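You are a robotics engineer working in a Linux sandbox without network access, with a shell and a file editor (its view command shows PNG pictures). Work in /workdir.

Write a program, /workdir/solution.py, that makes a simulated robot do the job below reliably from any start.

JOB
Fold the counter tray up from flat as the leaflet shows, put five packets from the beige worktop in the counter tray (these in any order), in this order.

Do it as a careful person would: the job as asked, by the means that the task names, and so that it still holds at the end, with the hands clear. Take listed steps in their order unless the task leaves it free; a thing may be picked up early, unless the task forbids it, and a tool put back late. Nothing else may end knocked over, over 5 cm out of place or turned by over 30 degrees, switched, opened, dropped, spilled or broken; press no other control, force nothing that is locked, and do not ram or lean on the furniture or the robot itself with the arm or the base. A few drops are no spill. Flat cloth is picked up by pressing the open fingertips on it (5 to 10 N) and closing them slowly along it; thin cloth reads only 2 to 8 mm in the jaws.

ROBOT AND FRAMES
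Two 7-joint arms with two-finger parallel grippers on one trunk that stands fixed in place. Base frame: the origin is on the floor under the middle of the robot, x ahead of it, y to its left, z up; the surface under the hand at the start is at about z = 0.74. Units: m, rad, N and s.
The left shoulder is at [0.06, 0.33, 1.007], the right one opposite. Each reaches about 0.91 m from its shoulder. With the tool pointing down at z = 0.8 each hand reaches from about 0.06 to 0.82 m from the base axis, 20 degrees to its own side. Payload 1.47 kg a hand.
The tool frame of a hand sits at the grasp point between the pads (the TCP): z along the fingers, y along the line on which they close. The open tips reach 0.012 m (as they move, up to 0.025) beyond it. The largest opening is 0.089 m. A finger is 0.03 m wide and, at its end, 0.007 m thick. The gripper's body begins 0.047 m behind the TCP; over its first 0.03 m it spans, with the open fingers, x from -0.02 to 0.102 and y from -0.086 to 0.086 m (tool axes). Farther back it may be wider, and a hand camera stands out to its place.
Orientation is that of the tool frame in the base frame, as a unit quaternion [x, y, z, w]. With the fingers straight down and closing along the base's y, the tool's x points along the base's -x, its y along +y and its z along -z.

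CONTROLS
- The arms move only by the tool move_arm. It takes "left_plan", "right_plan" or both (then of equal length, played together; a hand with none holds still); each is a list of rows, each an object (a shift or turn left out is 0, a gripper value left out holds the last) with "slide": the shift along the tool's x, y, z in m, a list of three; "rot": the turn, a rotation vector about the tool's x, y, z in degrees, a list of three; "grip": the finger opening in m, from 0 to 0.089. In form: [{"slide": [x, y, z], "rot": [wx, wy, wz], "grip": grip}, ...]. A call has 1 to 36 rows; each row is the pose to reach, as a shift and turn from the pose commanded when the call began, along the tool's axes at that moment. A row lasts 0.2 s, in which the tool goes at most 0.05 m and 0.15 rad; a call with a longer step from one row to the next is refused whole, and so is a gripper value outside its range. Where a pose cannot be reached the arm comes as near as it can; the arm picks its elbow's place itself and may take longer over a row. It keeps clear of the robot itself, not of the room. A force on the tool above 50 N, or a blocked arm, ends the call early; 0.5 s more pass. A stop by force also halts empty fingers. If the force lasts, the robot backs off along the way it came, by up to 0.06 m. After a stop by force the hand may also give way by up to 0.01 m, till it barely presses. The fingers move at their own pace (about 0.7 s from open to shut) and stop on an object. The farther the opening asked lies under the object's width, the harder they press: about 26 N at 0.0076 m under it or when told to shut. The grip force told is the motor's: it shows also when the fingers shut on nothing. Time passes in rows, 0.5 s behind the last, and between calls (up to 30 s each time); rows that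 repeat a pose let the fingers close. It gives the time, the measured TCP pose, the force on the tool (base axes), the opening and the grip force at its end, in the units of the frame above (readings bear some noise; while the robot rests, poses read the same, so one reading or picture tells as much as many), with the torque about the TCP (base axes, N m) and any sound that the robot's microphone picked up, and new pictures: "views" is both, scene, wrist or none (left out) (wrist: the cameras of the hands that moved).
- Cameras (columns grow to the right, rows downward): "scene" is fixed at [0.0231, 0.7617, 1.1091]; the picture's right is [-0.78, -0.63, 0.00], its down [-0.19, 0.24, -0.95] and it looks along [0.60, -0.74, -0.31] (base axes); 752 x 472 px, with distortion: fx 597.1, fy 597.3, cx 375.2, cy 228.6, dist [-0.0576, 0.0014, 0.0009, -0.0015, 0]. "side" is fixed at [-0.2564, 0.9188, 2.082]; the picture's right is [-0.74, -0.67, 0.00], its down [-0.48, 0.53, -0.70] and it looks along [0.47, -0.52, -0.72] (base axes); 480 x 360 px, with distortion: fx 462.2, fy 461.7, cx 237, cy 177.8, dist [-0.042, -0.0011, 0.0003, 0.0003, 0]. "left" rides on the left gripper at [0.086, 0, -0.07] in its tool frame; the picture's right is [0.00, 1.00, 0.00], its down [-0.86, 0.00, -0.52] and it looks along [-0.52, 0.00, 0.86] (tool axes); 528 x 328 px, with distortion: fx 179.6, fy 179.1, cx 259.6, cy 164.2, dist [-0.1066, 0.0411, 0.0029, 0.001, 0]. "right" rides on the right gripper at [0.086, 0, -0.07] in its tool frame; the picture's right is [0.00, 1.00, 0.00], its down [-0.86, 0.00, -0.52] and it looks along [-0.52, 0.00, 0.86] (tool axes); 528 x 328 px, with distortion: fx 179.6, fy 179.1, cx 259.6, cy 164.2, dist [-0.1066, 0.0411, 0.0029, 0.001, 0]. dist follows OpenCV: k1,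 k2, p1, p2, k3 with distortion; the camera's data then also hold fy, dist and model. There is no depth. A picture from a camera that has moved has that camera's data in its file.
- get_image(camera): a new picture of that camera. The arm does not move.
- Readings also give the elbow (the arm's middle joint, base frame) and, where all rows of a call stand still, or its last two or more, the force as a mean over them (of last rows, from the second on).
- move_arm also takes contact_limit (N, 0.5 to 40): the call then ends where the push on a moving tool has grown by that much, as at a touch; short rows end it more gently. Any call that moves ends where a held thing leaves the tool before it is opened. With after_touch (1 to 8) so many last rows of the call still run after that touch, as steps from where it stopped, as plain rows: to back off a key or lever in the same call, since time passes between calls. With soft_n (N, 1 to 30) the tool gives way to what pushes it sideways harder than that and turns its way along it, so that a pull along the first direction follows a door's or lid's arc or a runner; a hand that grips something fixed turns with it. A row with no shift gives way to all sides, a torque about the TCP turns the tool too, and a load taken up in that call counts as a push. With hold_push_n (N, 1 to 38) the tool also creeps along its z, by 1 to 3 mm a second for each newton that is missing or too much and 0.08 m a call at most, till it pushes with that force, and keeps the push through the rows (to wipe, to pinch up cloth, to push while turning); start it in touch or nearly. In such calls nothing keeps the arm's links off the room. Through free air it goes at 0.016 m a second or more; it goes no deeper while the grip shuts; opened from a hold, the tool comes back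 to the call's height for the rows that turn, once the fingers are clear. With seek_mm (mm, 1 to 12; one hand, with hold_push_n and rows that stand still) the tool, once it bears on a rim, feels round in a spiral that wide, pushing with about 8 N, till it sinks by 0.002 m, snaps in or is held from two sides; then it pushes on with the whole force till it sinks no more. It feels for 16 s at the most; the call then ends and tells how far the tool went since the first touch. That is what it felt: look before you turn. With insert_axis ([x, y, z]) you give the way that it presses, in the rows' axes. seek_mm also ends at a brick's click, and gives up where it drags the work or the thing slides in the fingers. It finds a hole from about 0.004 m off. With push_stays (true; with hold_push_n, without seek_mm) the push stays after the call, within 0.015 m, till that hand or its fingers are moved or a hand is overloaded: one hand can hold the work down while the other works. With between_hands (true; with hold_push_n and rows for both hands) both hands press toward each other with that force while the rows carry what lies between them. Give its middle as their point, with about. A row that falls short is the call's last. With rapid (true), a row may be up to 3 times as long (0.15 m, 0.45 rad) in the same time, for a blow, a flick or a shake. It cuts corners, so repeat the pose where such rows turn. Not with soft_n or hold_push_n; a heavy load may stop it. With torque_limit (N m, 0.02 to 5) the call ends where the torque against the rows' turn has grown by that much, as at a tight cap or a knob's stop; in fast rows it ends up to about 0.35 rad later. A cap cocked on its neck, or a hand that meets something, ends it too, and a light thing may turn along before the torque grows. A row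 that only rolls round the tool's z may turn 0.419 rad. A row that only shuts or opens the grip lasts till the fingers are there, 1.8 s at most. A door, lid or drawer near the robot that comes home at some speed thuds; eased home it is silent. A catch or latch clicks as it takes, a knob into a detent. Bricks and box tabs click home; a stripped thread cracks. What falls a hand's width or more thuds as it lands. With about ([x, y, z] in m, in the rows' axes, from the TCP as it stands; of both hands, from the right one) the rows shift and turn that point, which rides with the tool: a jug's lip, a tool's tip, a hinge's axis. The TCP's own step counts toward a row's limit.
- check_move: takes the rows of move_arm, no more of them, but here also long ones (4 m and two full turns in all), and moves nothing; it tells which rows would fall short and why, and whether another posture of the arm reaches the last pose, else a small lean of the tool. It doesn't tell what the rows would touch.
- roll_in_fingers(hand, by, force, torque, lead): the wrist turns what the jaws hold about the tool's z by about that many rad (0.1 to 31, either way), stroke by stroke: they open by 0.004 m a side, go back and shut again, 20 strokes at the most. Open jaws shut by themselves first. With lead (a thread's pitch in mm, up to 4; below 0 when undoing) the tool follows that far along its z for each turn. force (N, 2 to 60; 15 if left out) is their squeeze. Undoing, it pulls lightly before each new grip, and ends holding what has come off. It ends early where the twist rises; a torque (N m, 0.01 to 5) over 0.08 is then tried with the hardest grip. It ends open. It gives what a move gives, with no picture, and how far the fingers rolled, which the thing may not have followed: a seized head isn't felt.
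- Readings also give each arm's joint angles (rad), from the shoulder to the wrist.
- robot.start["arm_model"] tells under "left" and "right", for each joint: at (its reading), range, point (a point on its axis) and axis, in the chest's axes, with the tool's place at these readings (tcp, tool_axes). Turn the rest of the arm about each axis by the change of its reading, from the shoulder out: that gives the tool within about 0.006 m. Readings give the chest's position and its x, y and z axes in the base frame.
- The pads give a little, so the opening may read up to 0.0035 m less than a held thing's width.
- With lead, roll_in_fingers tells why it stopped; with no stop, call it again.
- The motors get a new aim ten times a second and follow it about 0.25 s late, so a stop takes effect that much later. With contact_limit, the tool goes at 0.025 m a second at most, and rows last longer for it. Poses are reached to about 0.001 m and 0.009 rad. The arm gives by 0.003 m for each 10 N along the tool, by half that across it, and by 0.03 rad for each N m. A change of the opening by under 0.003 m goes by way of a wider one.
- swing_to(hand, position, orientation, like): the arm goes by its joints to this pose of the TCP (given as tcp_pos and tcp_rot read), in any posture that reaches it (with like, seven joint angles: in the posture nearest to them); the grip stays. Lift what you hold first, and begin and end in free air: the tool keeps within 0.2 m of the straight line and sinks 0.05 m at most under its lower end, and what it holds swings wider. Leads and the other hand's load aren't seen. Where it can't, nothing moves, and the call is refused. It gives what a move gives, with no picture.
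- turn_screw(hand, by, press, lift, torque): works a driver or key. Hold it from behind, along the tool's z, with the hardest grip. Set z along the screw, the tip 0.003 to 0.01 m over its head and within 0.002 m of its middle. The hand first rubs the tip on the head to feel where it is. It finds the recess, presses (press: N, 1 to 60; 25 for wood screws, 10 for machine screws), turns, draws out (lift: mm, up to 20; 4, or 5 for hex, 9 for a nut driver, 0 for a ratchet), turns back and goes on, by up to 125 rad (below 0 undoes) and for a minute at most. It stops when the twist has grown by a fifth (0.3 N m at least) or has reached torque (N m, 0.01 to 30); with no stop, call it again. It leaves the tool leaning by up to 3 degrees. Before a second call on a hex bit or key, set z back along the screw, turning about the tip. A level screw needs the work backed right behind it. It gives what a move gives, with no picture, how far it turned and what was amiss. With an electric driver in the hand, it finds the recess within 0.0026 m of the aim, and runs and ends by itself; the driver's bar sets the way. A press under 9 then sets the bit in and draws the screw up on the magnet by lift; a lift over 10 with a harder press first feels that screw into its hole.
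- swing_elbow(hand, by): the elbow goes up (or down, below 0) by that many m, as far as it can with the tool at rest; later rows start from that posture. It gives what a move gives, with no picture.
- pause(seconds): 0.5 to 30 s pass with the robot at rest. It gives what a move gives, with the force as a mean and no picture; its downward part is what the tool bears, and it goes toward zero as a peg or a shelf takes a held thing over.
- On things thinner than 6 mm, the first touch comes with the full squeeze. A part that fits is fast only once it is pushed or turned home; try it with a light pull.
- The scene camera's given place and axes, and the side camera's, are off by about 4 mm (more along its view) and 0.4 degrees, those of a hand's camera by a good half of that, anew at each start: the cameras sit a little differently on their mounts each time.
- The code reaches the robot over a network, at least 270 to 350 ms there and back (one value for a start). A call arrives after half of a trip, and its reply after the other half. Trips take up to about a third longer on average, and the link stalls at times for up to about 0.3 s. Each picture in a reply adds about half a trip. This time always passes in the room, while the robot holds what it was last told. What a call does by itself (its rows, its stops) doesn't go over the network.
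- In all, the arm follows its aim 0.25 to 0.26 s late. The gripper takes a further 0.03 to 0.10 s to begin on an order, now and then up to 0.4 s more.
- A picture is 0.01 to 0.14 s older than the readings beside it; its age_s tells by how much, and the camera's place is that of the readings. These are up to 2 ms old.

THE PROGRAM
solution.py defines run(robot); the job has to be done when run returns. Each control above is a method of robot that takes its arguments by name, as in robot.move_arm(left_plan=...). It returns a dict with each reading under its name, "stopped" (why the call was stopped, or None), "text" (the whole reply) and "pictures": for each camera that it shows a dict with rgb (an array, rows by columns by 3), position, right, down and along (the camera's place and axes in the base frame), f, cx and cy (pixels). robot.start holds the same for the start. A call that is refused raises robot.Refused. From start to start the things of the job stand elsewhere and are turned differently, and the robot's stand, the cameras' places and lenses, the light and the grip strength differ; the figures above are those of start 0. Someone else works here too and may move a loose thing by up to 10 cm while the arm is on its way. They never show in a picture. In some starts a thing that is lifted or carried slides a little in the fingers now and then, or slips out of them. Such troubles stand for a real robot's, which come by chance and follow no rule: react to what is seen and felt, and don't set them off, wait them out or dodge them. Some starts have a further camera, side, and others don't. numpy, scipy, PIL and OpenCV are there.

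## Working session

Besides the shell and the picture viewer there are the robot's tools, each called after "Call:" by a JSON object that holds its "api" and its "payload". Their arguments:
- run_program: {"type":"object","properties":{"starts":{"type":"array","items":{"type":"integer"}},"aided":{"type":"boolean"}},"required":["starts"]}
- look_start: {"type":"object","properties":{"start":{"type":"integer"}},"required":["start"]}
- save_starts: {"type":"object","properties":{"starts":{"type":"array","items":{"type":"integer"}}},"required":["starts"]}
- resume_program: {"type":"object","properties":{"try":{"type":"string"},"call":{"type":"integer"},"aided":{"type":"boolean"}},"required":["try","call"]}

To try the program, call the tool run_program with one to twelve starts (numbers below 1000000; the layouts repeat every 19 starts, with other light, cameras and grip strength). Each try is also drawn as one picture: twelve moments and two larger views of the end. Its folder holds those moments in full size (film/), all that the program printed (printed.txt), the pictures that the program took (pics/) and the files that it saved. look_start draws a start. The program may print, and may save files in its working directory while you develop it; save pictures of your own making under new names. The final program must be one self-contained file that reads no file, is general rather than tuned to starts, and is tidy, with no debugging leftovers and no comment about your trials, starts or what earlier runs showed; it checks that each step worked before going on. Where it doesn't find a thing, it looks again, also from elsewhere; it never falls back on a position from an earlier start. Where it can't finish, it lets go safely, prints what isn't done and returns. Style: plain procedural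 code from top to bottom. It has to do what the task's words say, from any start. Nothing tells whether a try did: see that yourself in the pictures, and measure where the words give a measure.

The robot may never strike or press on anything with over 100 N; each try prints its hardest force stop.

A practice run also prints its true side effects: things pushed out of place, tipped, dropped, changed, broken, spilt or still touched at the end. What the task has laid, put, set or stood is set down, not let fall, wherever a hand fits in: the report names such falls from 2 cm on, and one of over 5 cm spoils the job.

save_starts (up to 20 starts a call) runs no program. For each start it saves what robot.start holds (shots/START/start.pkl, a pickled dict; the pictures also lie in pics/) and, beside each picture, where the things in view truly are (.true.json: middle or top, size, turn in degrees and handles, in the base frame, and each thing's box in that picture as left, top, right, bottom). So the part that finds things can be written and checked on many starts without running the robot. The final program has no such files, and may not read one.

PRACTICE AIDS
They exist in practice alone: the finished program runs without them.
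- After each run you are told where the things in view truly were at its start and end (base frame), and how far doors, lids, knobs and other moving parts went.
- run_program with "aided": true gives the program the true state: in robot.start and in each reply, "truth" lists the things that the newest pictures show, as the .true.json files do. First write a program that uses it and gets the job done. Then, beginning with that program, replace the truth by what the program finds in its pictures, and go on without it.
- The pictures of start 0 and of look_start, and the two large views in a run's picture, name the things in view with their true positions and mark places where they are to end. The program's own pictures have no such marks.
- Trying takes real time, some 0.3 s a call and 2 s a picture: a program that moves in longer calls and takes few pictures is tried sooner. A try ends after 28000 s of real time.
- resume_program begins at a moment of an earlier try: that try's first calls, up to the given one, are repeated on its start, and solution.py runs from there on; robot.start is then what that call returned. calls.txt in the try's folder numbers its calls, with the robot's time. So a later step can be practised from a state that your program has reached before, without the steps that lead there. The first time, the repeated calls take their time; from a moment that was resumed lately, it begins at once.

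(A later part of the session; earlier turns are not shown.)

Call:
{"api": "run_program", "payload": {"starts": [210,211,212,213,214,215,216,217,218], "aided": false}}

```text
start 210: the program ran to its end; ended at 932 s after 448 calls; force stops 0; side effects: taster broken; picture: runs/136_start210/film.png
truly, at the start (base frame, m): counter tray middle [0.637, 0.084, 0.741], turned -128.0 degrees; packet middle [0.708, 0.395, 0.76], turned -71.0 degrees; counter tray inside top [0.641, 0.081, 0.743], turned -128.0 degrees; packet middle [0.62, -0.347, 0.76], turned -93.0 degrees; packet middle [0.595, 0.408, 0.76], turned -118.0 degrees; packet middle [0.502, -0.229, 0.76], turned -59.0 degrees; packet middle [0.51, 0.39, 0.76], turned -82.0 degrees; counter tray right inner wall middle [0.489, -0.104, 0.741], turned to 0.0 degrees (shut 90.0, open 0.0); counter tray right wall top middle [0.508, -0.081, 0.741], turned to 0.0 degrees (shut 90.0, open 0.0); counter tray right outer wall middle [0.526, -0.058, 0.741], turned to 0.0 degrees (shut 90.0, open 0.0); counter tray right front ear middle [0.443, 0.002, 0.741], turned to 0.0 degrees (shut 90.0, open 0.0); counter tray right back ear middle [0.603, -0.124, 0.741], turned to 0.0 degrees (shut 90.0, open 0.0); counter tray front wall middle [0.556, 0.147, 0.741], turned to 0.0 degrees (shut 90.0, open 0.0); counter tray back wall middle [0.718, 0.02, 0.741], turned to 0.0 degrees (shut 90.0, open 0.0); counter tray left front ear middle [0.672, 0.291, 0.741], turned to 0.0 degrees (shut 90.0, open 0.0)
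truly, at the end (base frame, m): counter tray middle [0.543, -0.089, 0.741], turned -91.0 degrees; packet middle [0.567, -0.187, 0.763], turned -1.0 degrees; counter tray inside top [0.547, -0.089, 0.743], turned -91.0 degrees; packet middle [0.516, -0.136, 0.763], turned -1.0 degrees; packet middle [0.575, -0.089, 0.763], turned 179.0 degrees; packet middle [0.515, -0.042, 0.763], turned 179.0 degrees; packet middle [0.574, 0.006, 0.763], turned 179.0 degrees; counter tray right wall top middle [0.541, -0.239, 0.794], turned to 94.7 degrees (shut 90.0, open 0.0); counter tray left wall top middle [0.546, 0.061, 0.794], turned to 94.1 degrees (shut 90.0, open 0.0); counter tray right outer wall middle [0.541, -0.243, 0.768], turned to 89.5 degrees (shut 90.0, open 0.0); counter tray left outer wall middle [0.546, 0.064, 0.768], turned to 89.5 degrees (shut 90.0, open 0.0); counter tray right inner wall middle [0.541, -0.235, 0.768], turned to 84.5 degrees (shut 90.0, open 0.0); counter tray left inner wall middle [0.545, 0.057, 0.768], turned to 85.1 degrees (shut 90.0, open 0.0); counter tray right front ear middle [0.497, -0.239, 0.769], turned to 89.6 degrees (shut 90.0, open 0.0); counter tray left front ear middle [0.502, 0.062, 0.769], turned to 89.6 degrees (shut 90.0, open 0.0); counter tray right back ear middle [0.584, -0.24, 0.768], turned to 89.6 degrees (shut 90.0, open 0.0)
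truly, parts that move: counter tray right inner wall turns from 90 (shut) to 0 (open) degrees: 0 at the start, 0 to 108.8 on the way, 84.5 at the end; counter tray right wall top turns from 90 (shut) to 0 (open) degrees: 0 at the start, 0 to 99.3 on the way, 94.7 at the end; counter tray right outer wall turns from 90 (shut) to 0 (open) degrees: 0 at the start, 0 to 90.5 on the way, 89.5 at the end; counter tray right front ear turns from 90 (shut) to 0 (open) degrees: 0 at the start, -21.2 to 150.5 on the way, 89.6 at the end; counter tray right back ear turns from 90 (shut) to 0 (open) degrees: 0 at the start, -27.8 to 157.2 on the way, 89.6 at the end; counter tray front wall turns from 90 (shut) to 0 (open) degrees: 0 at the start, 0 to 145.3 on the way, 86.1 at the end; counter tray back wall turns from 90 (shut) to 0 (open) degrees: 0 at the start, 0 to 148 on the way, 88.7 at the end; counter tray left front ear turns from 90 (shut) to 0 (open) degrees: 0 at the start, -21.2 to 148.9 on the way, 89.6 at the end
The tray is folded and locked, and five packets lie in it.

start 211: the program ran to its end; ended at 778 s after 383 calls; force stops 0; side effects: none; picture: runs/136_start211/film.png
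truly, at the start (base frame, m): counter tray middle [0.56, -0.009, 0.741], turned 95.0 degrees; packet middle [0.716, 0.296, 0.76], turned -57.0 degrees; counter tray inside top [0.556, -0.009, 0.743], turned 95.0 degrees; packet middle [0.473, -0.378, 0.76], turned -61.0 degrees; packet middle [0.702, -0.295, 0.76], turned -93.0 degrees; packet middle [0.57, 0.354, 0.76], turned -82.0 degrees; packet middle [0.458, 0.342, 0.76], turned -96.0 degrees; counter tray left back ear middle [0.474, -0.201, 0.741], turned to 0.0 degrees (shut 90.0, open 0.0); counter tray right back ear middle [0.444, 0.167, 0.741], turned to 0.0 degrees (shut 90.0, open 0.0); counter tray back wall middle [0.458, -0.017, 0.741], turned to 0.0 degrees (shut 90.0, open 0.0); counter tray left outer wall middle [0.575, -0.188, 0.741], turned to 0.0 degrees (shut 90.0, open 0.0); counter tray right inner wall middle [0.541, 0.23, 0.741], turned to 0.0 degrees (shut 90.0, open 0.0); counter tray left wall top middle [0.577, -0.218, 0.741], turned to 0.0 degrees (shut 90.0, open 0.0); counter tray right wall top middle [0.543, 0.201, 0.741], turned to 0.0 degrees (shut 90.0, open 0.0); counter tray right outer wall middle [0.546, 0.171, 0.741], turned to 0.0 degrees (shut 90.0, open 0.0); counter tray left inner wall middle [0.58, -0.247, 0.741], turned to 0.0 degrees (shut 90.0, open 0.0)
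truly, at the end (base frame, m): counter tray middle [0.513, 0.018, 0.741], turned 105.0 degrees; packet middle [0.515, 0.116, 0.763], turned -165.0 degrees; counter tray inside top [0.509, 0.017, 0.743], turned 105.0 degrees; packet middle [0.538, 0.025, 0.763], turned -165.0 degrees; packet middle [0.497, -0.035, 0.763], turned 15.0 degrees; packet middle [0.473, 0.056, 0.763], turned -165.0 degrees; packet middle [0.564, -0.068, 0.763], turned 15.0 degrees; counter tray right wall top middle [0.474, 0.163, 0.794], turned to 94.7 degrees (shut 90.0, open 0.0); counter tray left wall top middle [0.552, -0.127, 0.794], turned to 94.3 degrees (shut 90.0, open 0.0); counter tray right outer wall middle [0.473, 0.166, 0.768], turned to 89.5 degrees (shut 90.0, open 0.0); counter tray left outer wall middle [0.552, -0.13, 0.768], turned to 89.5 degrees (shut 90.0, open 0.0); counter tray right inner wall middle [0.475, 0.159, 0.768], turned to 84.6 degrees (shut 90.0, open 0.0); counter tray right front ear middle [0.517, 0.174, 0.769], turned to 89.6 degrees (shut 90.0, open 0.0); counter tray right back ear middle [0.432, 0.152, 0.769], turned to 89.6 degrees (shut 90.0, open 0.0); counter tray left inner wall middle [0.551, -0.124, 0.768], turned to 85.0 degrees (shut 90.0, open 0.0); counter tray left back ear middle [0.509, -0.138, 0.769], turned to 89.6 degrees (shut 90.0, open 0.0)
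truly, parts that move: counter tray left back ear turns from 90 (shut) to 0 (open) degrees: 0 at the start, -27.8 to 152.1 on the way, 89.6 at the end; counter tray right back ear turns from 90 (shut) to 0 (open) degrees: 0 at the start, -27.8 to 145.8 on the way, 89.6 at the end; counter tray back wall turns from 90 (shut) to 0 (open) degrees: 0 at the start, 0 to 147.9 on the way, 86.2 at the end; counter tray left outer wall turns from 90 (shut) to 0 (open) degrees: 0 at the start, 0 to 90.6 on the way, 89.5 at the end; counter tray right inner wall turns from 90 (shut) to 0 (open) degrees: 0 at the start, 0 to 107.3 on the way, 84.6 at the end; counter tray left wall top turns from 90 (shut) to 0 (open) degrees: 0 at the start, 0 to 98.4 on the way, 94.3 at the end; counter tray right wall top turns from 90 (shut) to 0 (open) degrees: 0 at the start, 0 to 97.8 on the way, 94.7 at the end; counter tray right outer wall turns from 90 (shut) to 0 (open) degrees: 0 at the start, 0 to 91.9 on the way, 89.5 at the end
The tray is folded and locked, and five packets lie in it.

start 212: the program ran to its end; ended at 872 s after 417 calls; force stops 0; side effects: none; picture: runs/136_start212/film.png
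truly, at the start (base frame, m): counter tray middle [0.597, 0.04, 0.741], turned -113.0 degrees; packet middle [0.455, 0.416, 0.76], turned -97.0 degrees; counter tray inside top [0.6, 0.039, 0.743], turned -113.0 degrees; packet middle [0.553, 0.356, 0.76], turned -106.0 degrees; packet middle [0.565, -0.295, 0.76], turned -85.0 degrees; packet middle [0.472, -0.268, 0.76], turned -111.0 degrees; packet middle [0.695, 0.38, 0.76], turned -88.0 degrees; counter tray right front ear middle [0.432, -0.091, 0.741], turned to 0.0 degrees (shut 90.0, open 0.0); counter tray right outer wall middle [0.527, -0.126, 0.741], turned to 0.0 degrees (shut 90.0, open 0.0); counter tray right wall top middle [0.516, -0.153, 0.741], turned to 0.0 degrees (shut 90.0, open 0.0); counter tray right inner wall middle [0.505, -0.181, 0.741], turned to 0.0 degrees (shut 90.0, open 0.0); counter tray left front ear middle [0.574, 0.25, 0.741], turned to 0.0 degrees (shut 90.0, open 0.0); counter tray front wall middle [0.501, 0.08, 0.741], turned to 0.0 degrees (shut 90.0, open 0.0); counter tray right back ear middle [0.62, -0.169, 0.741], turned to 0.0 degrees (shut 90.0, open 0.0); counter tray back wall middle [0.692, 0.001, 0.741], turned to 0.0 degrees (shut 90.0, open 0.0); counter tray left outer wall middle [0.666, 0.206, 0.741], turned to 0.0 degrees (shut 90.0, open 0.0)
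truly, at the end (base frame, m): counter tray middle [0.54, 0.03, 0.741], turned -109.0 degrees; packet middle [0.497, -0.007, 0.763], turned -19.0 degrees; counter tray inside top [0.543, 0.028, 0.743], turned -109.0 degrees; packet middle [0.534, -0.073, 0.763], turned -19.0 degrees; packet middle [0.524, 0.086, 0.763], turned 161.0 degrees; packet middle [0.564, 0.02, 0.763], turned 161.0 degrees; packet middle [0.594, 0.11, 0.763], turned 161.0 degrees; counter tray right wall top middle [0.492, -0.113, 0.794], turned to 93.7 degrees (shut 90.0, open 0.0); counter tray left wall top middle [0.587, 0.172, 0.794], turned to 93.8 degrees (shut 90.0, open 0.0); counter tray right outer wall middle [0.491, -0.116, 0.768], turned to 89.5 degrees (shut 90.0, open 0.0); counter tray left outer wall middle [0.588, 0.175, 0.768], turned to 89.5 degrees (shut 90.0, open 0.0); counter tray right inner wall middle [0.493, -0.109, 0.768], turned to 85.5 degrees (shut 90.0, open 0.0); counter tray right back ear middle [0.533, -0.126, 0.768], turned to 89.6 degrees (shut 90.0, open 0.0); counter tray left inner wall middle [0.586, 0.168, 0.768], turned to 85.4 degrees (shut 90.0, open 0.0); counter tray right front ear middle [0.452, -0.099, 0.767], turned to 89.6 degrees (shut 90.0, open 0.0); counter tray left back ear middle [0.628, 0.158, 0.768], turned to 89.6 degrees (shut 90.0, open 0.0)
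truly, parts that move: counter tray right front ear turns from 90 (shut) to 0 (open) degrees: 0 at the start, -17.7 to 150.5 on the way, 89.6 at the end; counter tray right outer wall turns from 90 (shut) to 0 (open) degrees: 0 at the start, 0 to 90.6 on the way, 89.5 at the end; counter tray right wall top turns from 90 (shut) to 0 (open) degrees: 0 at the start, 0 to 99.1 on the way, 93.7 at the end; counter tray right inner wall turns from 90 (shut) to 0 (open) degrees: 0 at the start, 0 to 109 on the way, 85.5 at the end; counter tray left front ear turns from 90 (shut) to 0 (open) degrees: 0 at the start, -17.7 to 152.3 on the way, 89.6 at the end; counter tray front wall turns from 90 (shut) to 0 (open) degrees: 0 at the start, 0 to 144 on the way, 90.4 at the end; counter tray right back ear turns from 90 (shut) to 0 (open) degrees: 0 at the start, -27.8 to 159 on the way, 89.6 at the end; counter tray back wall turns from 90 (shut) to 0 (open) degrees: 0 at the start, 0 to 148 on the way, 87.1 at the end
The tray is folded and locked, and five packets lie in it.

start 213: the program ran to its end; ended at 987 s after 484 calls; force stops 0; side effects: none; picture: runs/136_start213/film.png
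truly, at the start (base frame, m): counter tray middle [0.581, -0.022, 0.741], turned 68.0 degrees; packet middle [0.441, 0.365, 0.76], turned -97.0 degrees; counter tray inside top [0.577, -0.02, 0.743], turned 68.0 degrees; packet middle [0.719, -0.268, 0.76], turned -93.0 degrees; packet middle [0.7, 0.298, 0.76], turned -86.0 degrees; packet middle [0.51, -0.358, 0.76], turned -98.0 degrees; packet middle [0.509, 0.263, 0.76], turned -64.0 degrees; counter tray left front ear middle [0.606, -0.231, 0.741], turned to 0.0 degrees (shut 90.0, open 0.0); counter tray left wall top middle [0.502, -0.216, 0.741], turned to 0.0 degrees (shut 90.0, open 0.0); counter tray left inner wall middle [0.491, -0.243, 0.741], turned to 0.0 degrees (shut 90.0, open 0.0); counter tray left outer wall middle [0.513, -0.188, 0.741], turned to 0.0 degrees (shut 90.0, open 0.0); counter tray right back ear middle [0.555, 0.187, 0.741], turned to 0.0 degrees (shut 90.0, open 0.0); counter tray left back ear middle [0.417, -0.154, 0.741], turned to 0.0 degrees (shut 90.0, open 0.0); counter tray back wall middle [0.485, 0.017, 0.741], turned to 0.0 degrees (shut 90.0, open 0.0); counter tray front wall middle [0.676, -0.06, 0.741], turned to 0.0 degrees (shut 90.0, open 0.0); counter tray right outer wall middle [0.648, 0.145, 0.741], turned to 0.0 degrees (shut 90.0, open 0.0)
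truly, at the end (base frame, m): counter tray middle [0.526, -0.013, 0.741], turned 75.0 degrees; packet middle [0.552, -0.021, 0.763], turned 165.0 degrees; counter tray inside top [0.522, -0.012, 0.743], turned 75.0 degrees; packet middle [0.609, 0.091, 0.78], turned -137.0 degrees; packet middle [0.482, -0.05, 0.763], turned -15.0 degrees; packet middle [0.525, -0.113, 0.763], turned -15.0 degrees; packet middle [0.513, 0.038, 0.763], turned 164.0 degrees; counter tray right wall top middle [0.566, 0.132, 0.794], turned to 94.1 degrees (shut 90.0, open 0.0); counter tray left wall top middle [0.486, -0.158, 0.794], turned to 91.0 degrees (shut 90.0, open 0.0); counter tray right outer wall middle [0.567, 0.135, 0.768], turned to 89.5 degrees (shut 90.0, open 0.0); counter tray left outer wall middle [0.485, -0.161, 0.768], turned to 89.4 degrees (shut 90.0, open 0.0); counter tray right inner wall middle [0.565, 0.128, 0.768], turned to 85.1 degrees (shut 90.0, open 0.0); counter tray left inner wall middle [0.487, -0.154, 0.768], turned to 88.2 degrees (shut 90.0, open 0.0); counter tray right back ear middle [0.523, 0.144, 0.769], turned to 89.6 degrees (shut 90.0, open 0.0); counter tray right front ear middle [0.608, 0.12, 0.769], turned to 89.6 degrees (shut 90.0, open 0.0); counter tray left front ear middle [0.528, -0.169, 0.769], turned to 89.6 degrees (shut 90.0, open 0.0)
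truly, parts that move: counter tray left front ear turns from 90 (shut) to 0 (open) degrees: 0 at the start, -54.2 to 156.9 on the way, 89.6 at the end; counter tray left wall top turns from 90 (shut) to 0 (open) degrees: 0 at the start, 0 to 99.2 on the way, 91 at the end; counter tray left inner wall turns from 90 (shut) to 0 (open) degrees: 0 at the start, 0 to 110.5 on the way, 88.2 at the end; counter tray left outer wall turns from 90 (shut) to 0 (open) degrees: 0 at the start, 0 to 90.5 on the way, 89.4 at the end; counter tray right back ear turns from 90 (shut) to 0 (open) degrees: 0 at the start, -22.5 to 149.2 on the way, 89.6 at the end; counter tray left back ear turns from 90 (shut) to 0 (open) degrees: 0 at the start, -22.5 to 154.3 on the way, 89.6 at the end; counter tray back wall turns from 90 (shut) to 0 (open) degrees: 0 at the start, 0 to 145.8 on the way, 86.1 at the end; counter tray front wall turns from 90 (shut) to 0 (open) degrees: 0 at the start, 0 to 155 on the way, 86.8 at the end
The tray is folded and locked, and five packets lie in it.

start 214: the program ran to its end; ended at 808 s after 396 calls; force stops 0; side effects: none; picture: runs/136_start214/film.png
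truly, at the start (base frame, m): counter tray middle [0.54, -0.093, 0.741], turned 94.0 degrees; packet middle [0.535, 0.248, 0.76], turned -84.0 degrees; counter tray inside top [0.536, -0.094, 0.743], turned 94.0 degrees; packet middle [0.393, -0.398, 0.76], turned -114.0 degrees; packet middle [0.364, 0.252, 0.76], turned -87.0 degrees; packet middle [0.497, -0.447, 0.76], turned -79.0 degrees; packet middle [0.688, 0.205, 0.76], turned -97.0 degrees; counter tray right back ear middle [0.424, 0.082, 0.741], turned to 0.0 degrees (shut 90.0, open 0.0); counter tray right wall top middle [0.524, 0.116, 0.741], turned to 0.0 degrees (shut 90.0, open 0.0); counter tray right inner wall middle [0.521, 0.145, 0.741], turned to 0.0 degrees (shut 90.0, open 0.0); counter tray right outer wall middle [0.526, 0.086, 0.741], turned to 0.0 degrees (shut 90.0, open 0.0); counter tray back wall middle [0.437, -0.102, 0.741], turned to 0.0 degrees (shut 90.0, open 0.0); counter tray left back ear middle [0.453, -0.285, 0.741], turned to 0.0 degrees (shut 90.0, open 0.0); counter tray right front ear middle [0.627, 0.098, 0.741], turned to 0.0 degrees (shut 90.0, open 0.0); counter tray left outer wall middle [0.554, -0.273, 0.741], turned to 0.0 degrees (shut 90.0, open 0.0); counter tray left wall top middle [0.556, -0.303, 0.741], turned to 0.0 degrees (shut 90.0, open 0.0)
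truly, at the end (base frame, m): counter tray middle [0.469, -0.076, 0.741], turned 101.0 degrees; packet middle [0.436, -0.037, 0.763], turned -168.0 degrees; counter tray inside top [0.465, -0.076, 0.743], turned 101.0 degrees; packet middle [0.515, -0.167, 0.763], turned 12.0 degrees; packet middle [0.479, 0.024, 0.763], turned -169.0 degrees; packet middle [0.497, -0.07, 0.763], turned -169.0 degrees; packet middle [0.454, -0.125, 0.763], turned 12.0 degrees; counter tray right wall top middle [0.44, 0.072, 0.794], turned to 94.5 degrees (shut 90.0, open 0.0); counter tray left wall top middle [0.498, -0.223, 0.794], turned to 91.8 degrees (shut 90.0, open 0.0); counter tray right outer wall middle [0.439, 0.075, 0.768], turned to 89.5 degrees (shut 90.0, open 0.0); counter tray left outer wall middle [0.499, -0.226, 0.768], turned to 89.5 degrees (shut 90.0, open 0.0); counter tray right inner wall middle [0.441, 0.068, 0.768], turned to 84.7 degrees (shut 90.0, open 0.0); counter tray left inner wall middle [0.497, -0.219, 0.768], turned to 87.4 degrees (shut 90.0, open 0.0); counter tray right back ear middle [0.397, 0.063, 0.769], turned to 89.6 degrees (shut 90.0, open 0.0); counter tray right front ear middle [0.481, 0.08, 0.767], turned to 89.6 degrees (shut 90.0, open 0.0); counter tray left back ear middle [0.455, -0.231, 0.769], turned to 89.6 degrees (shut 90.0, open 0.0)
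truly, parts that move: counter tray right back ear turns from 90 (shut) to 0 (open) degrees: 0 at the start, -17.9 to 147.5 on the way, 89.6 at the end; counter tray right wall top turns from 90 (shut) to 0 (open) degrees: 0 at the start, 0 to 98.8 on the way, 94.5 at the end; counter tray right inner wall turns from 90 (shut) to 0 (open) degrees: 0 at the start, 0 to 109 on the way, 84.7 at the end; counter tray right outer wall turns from 90 (shut) to 0 (open) degrees: 0 at the start, 0 to 92.6 on the way, 89.5 at the end; counter tray back wall turns from 90 (shut) to 0 (open) degrees: 0 at the start, 0 to 144 on the way, 86.2 at the end; counter tray left back ear turns from 90 (shut) to 0 (open) degrees: 0 at the start, -17.9 to 150.8 on the way, 89.6 at the end; counter tray right front ear turns from 90 (shut) to 0 (open) degrees: 0 at the start, -22.8 to 156.9 on the way, 89.6 at the end; counter tray left outer wall turns from 90 (shut) to 0 (open) degrees: 0 at the start, 0 to 90.5 on the way, 89.5 at the end
The tray is folded and locked, and five packets lie in it.

start 215: the program ran to its end; ended at 868 s after 438 calls; force stops 0; side effects: none; picture: runs/136_start215/film.png
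truly, at the start (base frame, m): counter tray middle [0.536, 0.137, 0.741], turned -79.0 degrees; packet middle [0.454, -0.243, 0.76], turned -64.0 degrees; counter tray inside top [0.54, 0.138, 0.743], turned -79.0 degrees; packet middle [0.539, 0.466, 0.76], turned -92.0 degrees; packet middle [0.449, 0.505, 0.76], turned -79.0 degrees; packet middle [0.614, -0.205, 0.76], turned -91.0 degrees; packet middle [0.71, 0.428, 0.76], turned -111.0 degrees; counter tray right front ear middle [0.47, -0.063, 0.741], turned to 0.0 degrees (shut 90.0, open 0.0); counter tray left inner wall middle [0.491, 0.372, 0.741], turned to 0.0 degrees (shut 90.0, open 0.0); counter tray left wall top middle [0.496, 0.343, 0.741], turned to 0.0 degrees (shut 90.0, open 0.0); counter tray left front ear middle [0.401, 0.299, 0.741], turned to 0.0 degrees (shut 90.0, open 0.0); counter tray right outer wall middle [0.57, -0.04, 0.741], turned to 0.0 degrees (shut 90.0, open 0.0); counter tray left outer wall middle [0.502, 0.314, 0.741], turned to 0.0 degrees (shut 90.0, open 0.0); counter tray right wall top middle [0.575, -0.069, 0.741], turned to 0.0 degrees (shut 90.0, open 0.0); counter tray front wall middle [0.434, 0.118, 0.741], turned to 0.0 degrees (shut 90.0, open 0.0); counter tray right inner wall middle [0.581, -0.098, 0.741], turned to 0.0 degrees (shut 90.0, open 0.0)
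truly, at the end (base frame, m): counter tray middle [0.489, 0.093, 0.741], turned -74.0 degrees; packet middle [0.544, 0.007, 0.763], turned 17.0 degrees; counter tray inside top [0.492, 0.095, 0.743], turned -74.0 degrees; packet middle [0.518, 0.099, 0.763], turned -164.0 degrees; packet middle [0.476, 0.039, 0.763], turned 16.0 degrees; packet middle [0.448, 0.128, 0.763], turned -164.0 degrees; packet middle [0.484, 0.191, 0.763], turned -164.0 degrees; counter tray left wall top middle [0.447, 0.238, 0.794], turned to 93.8 degrees (shut 90.0, open 0.0); counter tray right wall top middle [0.53, -0.051, 0.794], turned to 94.5 degrees (shut 90.0, open 0.0); counter tray left outer wall middle [0.446, 0.241, 0.768], turned to 89.5 degrees (shut 90.0, open 0.0); counter tray right outer wall middle [0.531, -0.054, 0.768], turned to 89.5 degrees (shut 90.0, open 0.0); counter tray left inner wall middle [0.448, 0.234, 0.768], turned to 85.4 degrees (shut 90.0, open 0.0); counter tray left front ear middle [0.405, 0.226, 0.769], turned to 89.6 degrees (shut 90.0, open 0.0); counter tray right inner wall middle [0.529, -0.047, 0.768], turned to 84.7 degrees (shut 90.0, open 0.0); counter tray left back ear middle [0.487, 0.249, 0.766], turned to 89.7 degrees (shut 90.0, open 0.0); counter tray right front ear middle [0.488, -0.063, 0.769], turned to 89.6 degrees (shut 90.0, open 0.0)
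truly, parts that move: counter tray right front ear turns from 90 (shut) to 0 (open) degrees: 0 at the start, -25.5 to 151.5 on the way, 89.6 at the end; counter tray left inner wall turns from 90 (shut) to 0 (open) degrees: 0 at the start, 0 to 109.2 on the way, 85.4 at the end; counter tray left wall top turns from 90 (shut) to 0 (open) degrees: 0 at the start, 0 to 98.6 on the way, 93.8 at the end; counter tray left front ear turns from 90 (shut) to 0 (open) degrees: 0 at the start, -25.5 to 153.5 on the way, 89.6 at the end; counter tray right outer wall turns from 90 (shut) to 0 (open) degrees: 0 at the start, 0 to 90.6 on the way, 89.5 at the end; counter tray left outer wall turns from 90 (shut) to 0 (open) degrees: 0 at the start, -0.1 to 92.2 on the way, 89.5 at the end; counter tray right wall top turns from 90 (shut) to 0 (open) degrees: 0 at the start, 0 to 98.8 on the way, 94.5 at the end; counter tray front wall turns from 90 (shut) to 0 (open) degrees: 0 at the start, 0 to 146.8 on the way, 86.4 at the end
The tray is folded and locked, and five packets lie in it.

start 216: the program ran to its end; ended at 756 s after 377 calls; force stops 0; side effects: none; picture: runs/136_start216/film.png
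truly, at the start (base frame, m): counter tray middle [0.528, 0.044, 0.741], turned -106.0 degrees; packet middle [0.419, -0.334, 0.76], turned -77.0 degrees; counter tray inside top [0.531, 0.043, 0.743], turned -106.0 degrees; packet middle [0.616, -0.302, 0.76], turned -66.0 degrees; packet middle [0.644, 0.433, 0.76], turned -88.0 degrees; packet middle [0.4, 0.437, 0.76], turned -103.0 degrees; packet middle [0.397, 0.29, 0.76], turned -108.0 degrees; counter tray left front ear middle [0.482, 0.249, 0.741], turned to 0.0 degrees (shut 90.0, open 0.0); counter tray right outer wall middle [0.477, -0.129, 0.741], turned to 0.0 degrees (shut 90.0, open 0.0); counter tray right wall top middle [0.469, -0.158, 0.741], turned to 0.0 degrees (shut 90.0, open 0.0); counter tray right front ear middle [0.378, -0.104, 0.741], turned to 0.0 degrees (shut 90.0, open 0.0); counter tray right inner wall middle [0.461, -0.186, 0.741], turned to 0.0 degrees (shut 90.0, open 0.0); counter tray left outer wall middle [0.578, 0.217, 0.741], turned to 0.0 degrees (shut 90.0, open 0.0); counter tray left wall top middle [0.586, 0.245, 0.741], turned to 0.0 degrees (shut 90.0, open 0.0); counter tray left inner wall middle [0.595, 0.274, 0.741], turned to 0.0 degrees (shut 90.0, open 0.0); counter tray right back ear middle [0.574, -0.162, 0.741], turned to 0.0 degrees (shut 90.0, open 0.0)
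truly, at the end (base frame, m): counter tray middle [0.474, 0.04, 0.741], turned -102.0 degrees; packet middle [0.505, 0.031, 0.763], turned 168.0 degrees; counter tray inside top [0.478, 0.039, 0.743], turned -102.0 degrees; packet middle [0.44, -0.004, 0.763], turned -12.0 degrees; packet middle [0.482, -0.062, 0.763], turned -12.0 degrees; packet middle [0.457, 0.092, 0.763], turned 167.0 degrees; packet middle [0.523, 0.127, 0.763], turned 168.0 degrees; counter tray right wall top middle [0.442, -0.107, 0.794], turned to 94.8 degrees (shut 90.0, open 0.0); counter tray left wall top middle [0.505, 0.187, 0.794], turned to 94.5 degrees (shut 90.0, open 0.0); counter tray right outer wall middle [0.442, -0.11, 0.768], turned to 89.5 degrees (shut 90.0, open 0.0); counter tray left outer wall middle [0.506, 0.19, 0.768], turned to 89.5 degrees (shut 90.0, open 0.0); counter tray right inner wall middle [0.443, -0.103, 0.768], turned to 84.4 degrees (shut 90.0, open 0.0); counter tray right front ear middle [0.399, -0.097, 0.769], turned to 89.6 degrees (shut 90.0, open 0.0); counter tray left inner wall middle [0.505, 0.183, 0.768], turned to 84.7 degrees (shut 90.0, open 0.0); counter tray right back ear middle [0.484, -0.115, 0.767], turned to 89.6 degrees (shut 90.0, open 0.0); counter tray left front ear middle [0.462, 0.196, 0.769], turned to 89.6 degrees (shut 90.0, open 0.0)
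truly, parts that move: counter tray left front ear turns from 90 (shut) to 0 (open) degrees: 0 at the start, -21.3 to 149.9 on the way, 89.6 at the end; counter tray right outer wall turns from 90 (shut) to 0 (open) degrees: 0 at the start, 0 to 90.5 on the way, 89.5 at the end; counter tray right wall top turns from 90 (shut) to 0 (open) degrees: 0 at the start, 0 to 99.3 on the way, 94.8 at the end; counter tray right front ear turns from 90 (shut) to 0 (open) degrees: 0 at the start, -21.3 to 151.3 on the way, 89.6 at the end; counter tray right inner wall turns from 90 (shut) to 0 (open) degrees: 0 at the start, 0 to 109.4 on the way, 84.4 at the end; counter tray left outer wall turns from 90 (shut) to 0 (open) degrees: 0 at the start, -0.1 to 92 on the way, 89.5 at the end; counter tray left wall top turns from 90 (shut) to 0 (open) degrees: 0 at the start, 0 to 98.1 on the way, 94.5 at the end; counter tray left inner wall turns from 90 (shut) to 0 (open) degrees: 0 at the start, 0 to 110.8 on the way, 84.7 at the end
The tray is folded and locked, and five packets lie in it.

start 217: the program ran to its end; ended at 776 s after 364 calls; force stops 0; side effects: none; picture: runs/136_start217/film.png
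truly, at the start (base frame, m): counter tray middle [0.481, -0.005, 0.741], turned 106.0 degrees; packet middle [0.664, 0.336, 0.76], turned -93.0 degrees; counter tray inside top [0.478, -0.007, 0.743], turned 106.0 degrees; packet middle [0.455, 0.348, 0.76], turned -111.0 degrees; packet middle [0.321, 0.381, 0.76], turned -93.0 degrees; packet middle [0.564, -0.337, 0.76], turned -67.0 degrees; packet middle [0.394, -0.4, 0.76], turned -106.0 degrees; counter tray right inner wall middle [0.417, 0.225, 0.741], turned to 0.0 degrees (shut 90.0, open 0.0); counter tray right wall top middle [0.425, 0.197, 0.741], turned to 0.0 degrees (shut 90.0, open 0.0); counter tray right front ear middle [0.529, 0.2, 0.741], turned to 0.0 degrees (shut 90.0, open 0.0); counter tray right outer wall middle [0.433, 0.168, 0.741], turned to 0.0 degrees (shut 90.0, open 0.0); counter tray left back ear middle [0.434, -0.21, 0.741], turned to 0.0 degrees (shut 90.0, open 0.0); counter tray left outer wall middle [0.53, -0.179, 0.741], turned to 0.0 degrees (shut 90.0, open 0.0); counter tray back wall middle [0.382, -0.033, 0.741], turned to 0.0 degrees (shut 90.0, open 0.0); counter tray right back ear middle [0.333, 0.144, 0.741], turned to 0.0 degrees (shut 90.0, open 0.0); counter tray left wall top middle [0.538, -0.207, 0.741], turned to 0.0 degrees (shut 90.0, open 0.0)
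truly, at the end (base frame, m): counter tray middle [0.431, -0.047, 0.741], turned 101.0 degrees; packet middle [0.414, -0.098, 0.763], turned 11.0 degrees; counter tray inside top [0.427, -0.048, 0.743], turned 101.0 degrees; packet middle [0.478, -0.135, 0.763], turned 11.0 degrees; packet middle [0.458, -0.041, 0.763], turned -169.0 degrees; packet middle [0.395, -0.005, 0.763], turned -169.0 degrees; packet middle [0.44, 0.053, 0.763], turned -169.0 degrees; counter tray left wall top middle [0.459, -0.195, 0.794], turned to 94.2 degrees (shut 90.0, open 0.0); counter tray right wall top middle [0.404, 0.1, 0.794], turned to 93.5 degrees (shut 90.0, open 0.0); counter tray left outer wall middle [0.46, -0.198, 0.768], turned to 89.5 degrees (shut 90.0, open 0.0); counter tray right outer wall middle [0.403, 0.104, 0.768], turned to 89.5 degrees (shut 90.0, open 0.0); counter tray left inner wall middle [0.459, -0.191, 0.768], turned to 85.0 degrees (shut 90.0, open 0.0); counter tray right inner wall middle [0.404, 0.097, 0.768], turned to 85.7 degrees (shut 90.0, open 0.0); counter tray left front ear middle [0.502, -0.187, 0.768], turned to 89.6 degrees (shut 90.0, open 0.0); counter tray left back ear middle [0.417, -0.203, 0.768], turned to 89.6 degrees (shut 90.0, open 0.0); counter tray right front ear middle [0.446, 0.108, 0.768], turned to 89.6 degrees (shut 90.0, open 0.0)
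truly, parts that move: counter tray right inner wall turns from 90 (shut) to 0 (open) degrees: 0 at the start, 0 to 108.9 on the way, 85.7 at the end; counter tray right wall top turns from 90 (shut) to 0 (open) degrees: 0 at the start, 0 to 98 on the way, 93.5 at the end; counter tray right front ear turns from 90 (shut) to 0 (open) degrees: 0 at the start, -54.6 to 153.9 on the way, 89.6 at the end; counter tray right outer wall turns from 90 (shut) to 0 (open) degrees: 0 at the start, 0 to 90.6 on the way, 89.5 at the end; counter tray left back ear turns from 90 (shut) to 0 (open) degrees: 0 at the start, -21.7 to 151.7 on the way, 89.6 at the end; counter tray left outer wall turns from 90 (shut) to 0 (open) degrees: 0 at the start, 0 to 90.5 on the way, 89.5 at the end; counter tray back wall turns from 90 (shut) to 0 (open) degrees: 0 at the start, 0 to 145.5 on the way, 88.5 at the end; counter tray right back ear turns from 90 (shut) to 0 (open) degrees: 0 at the start, -21.7 to 148.8 on the way, 89.6 at the end
The tray is folded and locked, and five packets lie in it.

start 218: the program ran to its end; ended at 793 s after 368 calls; force stops 0; side effects: none; picture: runs/136_start218/film.png
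truly, at the start (base frame, m): counter tray middle [0.517, 0.157, 0.741], turned 77.0 degrees; packet middle [0.472, -0.281, 0.76], turned -61.0 degrees; counter tray inside top [0.513, 0.158, 0.743], turned 77.0 degrees; packet middle [0.525, 0.501, 0.76], turned -109.0 degrees; packet middle [0.646, -0.246, 0.76], turned -52.0 degrees; packet middle [0.398, 0.465, 0.76], turned -90.0 degrees; packet middle [0.679, 0.47, 0.76], turned -63.0 degrees; counter tray right back ear middle [0.458, 0.359, 0.741], turned to 0.0 degrees (shut 90.0, open 0.0); counter tray right outer wall middle [0.556, 0.332, 0.741], turned to 0.0 degrees (shut 90.0, open 0.0); counter tray right wall top middle [0.563, 0.362, 0.741], turned to 0.0 degrees (shut 90.0, open 0.0); counter tray right inner wall middle [0.569, 0.39, 0.741], turned to 0.0 degrees (shut 90.0, open 0.0); counter tray left inner wall middle [0.464, -0.077, 0.741], turned to 0.0 degrees (shut 90.0, open 0.0); counter tray left wall top middle [0.471, -0.048, 0.741], turned to 0.0 degrees (shut 90.0, open 0.0); counter tray left outer wall middle [0.477, -0.019, 0.741], turned to 0.0 degrees (shut 90.0, open 0.0); counter tray left back ear middle [0.377, -0.001, 0.741], turned to 0.0 degrees (shut 90.0, open 0.0); counter tray back wall middle [0.416, 0.179, 0.741], turned to 0.0 degrees (shut 90.0, open 0.0)
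truly, at the end (base frame, m): counter tray middle [0.49, 0.12, 0.741], turned 69.0 degrees; packet middle [0.52, 0.108, 0.763], turned 159.0 degrees; counter tray inside top [0.486, 0.121, 0.743], turned 69.0 degrees; packet middle [0.483, 0.172, 0.763], turned 158.0 degrees; packet middle [0.447, 0.083, 0.763], turned -21.0 degrees; packet middle [0.551, 0.198, 0.763], turned 158.0 degrees; packet middle [0.483, 0.019, 0.763], turned -21.0 degrees; counter tray right wall top middle [0.545, 0.259, 0.794], turned to 94.1 degrees (shut 90.0, open 0.0); counter tray left wall top middle [0.435, -0.02, 0.794], turned to 94.8 degrees (shut 90.0, open 0.0); counter tray right outer wall middle [0.546, 0.262, 0.768], turned to 89.5 degrees (shut 90.0, open 0.0); counter tray left outer wall middle [0.434, -0.023, 0.768], turned to 89.5 degrees (shut 90.0, open 0.0); counter tray right inner wall middle [0.544, 0.256, 0.768], turned to 85.1 degrees (shut 90.0, open 0.0); counter tray right back ear middle [0.504, 0.275, 0.769], turned to 89.6 degrees (shut 90.0, open 0.0); counter tray right front ear middle [0.584, 0.244, 0.767], turned to 89.6 degrees (shut 90.0, open 0.0); counter tray left inner wall middle [0.436, -0.017, 0.768], turned to 84.4 degrees (shut 90.0, open 0.0); counter tray left back ear middle [0.394, -0.004, 0.769], turned to 89.6 degrees (shut 90.0, open 0.0)
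truly, parts that move: counter tray right back ear turns from 90 (shut) to 0 (open) degrees: 0 at the start, -14.8 to 151 on the way, 89.6 at the end; counter tray right outer wall turns from 90 (shut) to 0 (open) degrees: 0 at the start, -0.1 to 92.6 on the way, 89.5 at the end; counter tray right wall top turns from 90 (shut) to 0 (open) degrees: 0 at the start, 0 to 97.8 on the way, 94.1 at the end; counter tray right inner wall turns from 90 (shut) to 0 (open) degrees: 0 at the start, 0 to 107.9 on the way, 85.1 at the end; counter tray left inner wall turns from 90 (shut) to 0 (open) degrees: 0 at the start, 0 to 109 on the way, 84.4 at the end; counter tray left wall top turns from 90 (shut) to 0 (open) degrees: 0 at the start, 0 to 99 on the way, 94.8 at the end; counter tray left outer wall turns from 90 (shut) to 0 (open) degrees: 0 at the start, 0 to 90.5 on the way, 89.5 at the end; counter tray left back ear turns from 90 (shut) to 0 (open) degrees: 0 at the start, -14.8 to 151.1 on the way, 89.6 at the end
The tray is folded and locked, and five packets lie in it.
```

View /workdir/runs/136_start210/film.png

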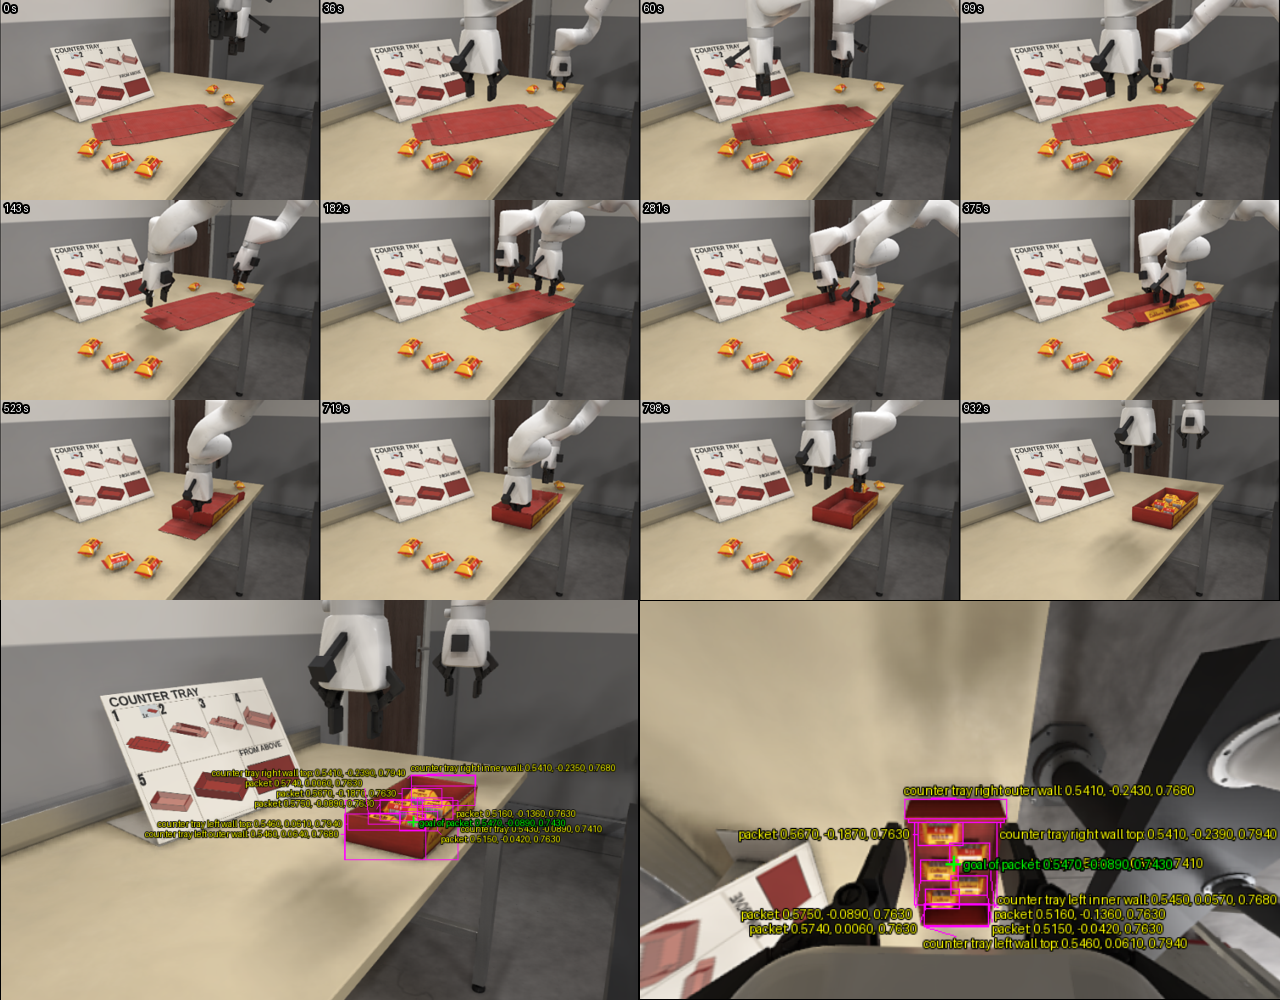

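View /workdir/runs/136_start213/film.png

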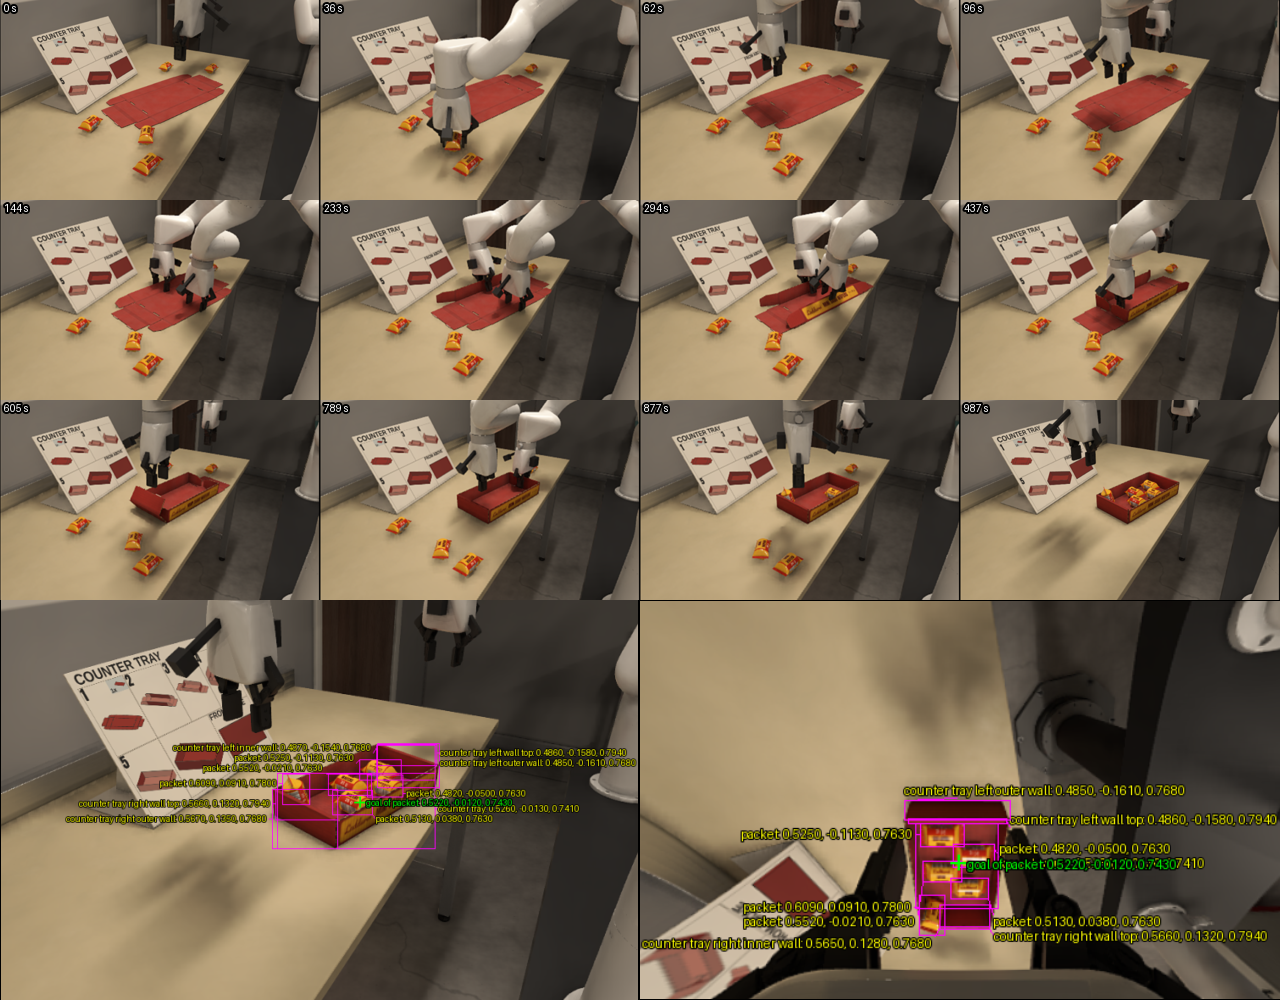

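```bash
cd /workdir; grep -ril "taster" runs/*/calls.txt runs/*/printed.txt shots start0 pics 2>/dev/null | head; head -5 runs/136_start210/calls.txt; ls runs/136_start210/pics | head; ls runs/136_start210/pics | wc -l; ls dev src; cat dev/final.sh dev/mk.sh dev/full.py
```

```text
1 2.6 s move_arm
2 3.0 s get_image
3 3.6 s get_image
4 7.5 s move_arm
5 7.9 s get_image
000_left.json
000_left.png
000_right.json
000_right.png
000_scene.json
000_scene.png
000_side.json
000_side.png
002_left.json
002_left.png
220
dev:
c.sh
clean_129.py
clear.py
e0.py
e1.py
e10.py
e11.py
e12.py
e13.py
e14.py
e15.py
e16.py
e17.py
e18.py
e2.py
e3.py
e4.py
e5.py
e6.py
e7.py
e8.py
e9.py
ends.sh
final.sh
fitk.py
full.py
hooks.py
inside.py
kin.py
l2.sh
last.sh
lg.sh
lib.py
locks.py
mk.sh
pries.py
replay.py
short.sh
showfit.py
t.py
t1.py
t2.py
t3.py
t4.py
t5.py
t6.py
t7.py
tile.py
topview.py

src:
1_head.py
2_vision.py
3_motion.py
4_survey.py
5_fold.py
6_packets.py
7_main.py
cd /workdir
python3 - <<'PY'
import glob, ast
parts = [open(f).read().strip("\n") for f in sorted(glob.glob("src/*.py"))]
text = "\n\n\n".join(parts) + "\n"
ast.parse(text)
open("solution.py", "w").write(text)
PY
# mk.sh test.py [checkpoint.pkl]
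cd /workdir; cat src/*.py dev/hooks.py $1 > solution.py
if [ -n "$2" ]; then python3 -c "
import base64,sys; print('SAVED = %r' % base64.b64encode(open('$2','rb').read()))" >> solution.py; fi
python3 -c "import ast; ast.parse(open('solution.py').read())"
D['dump'] = False
```

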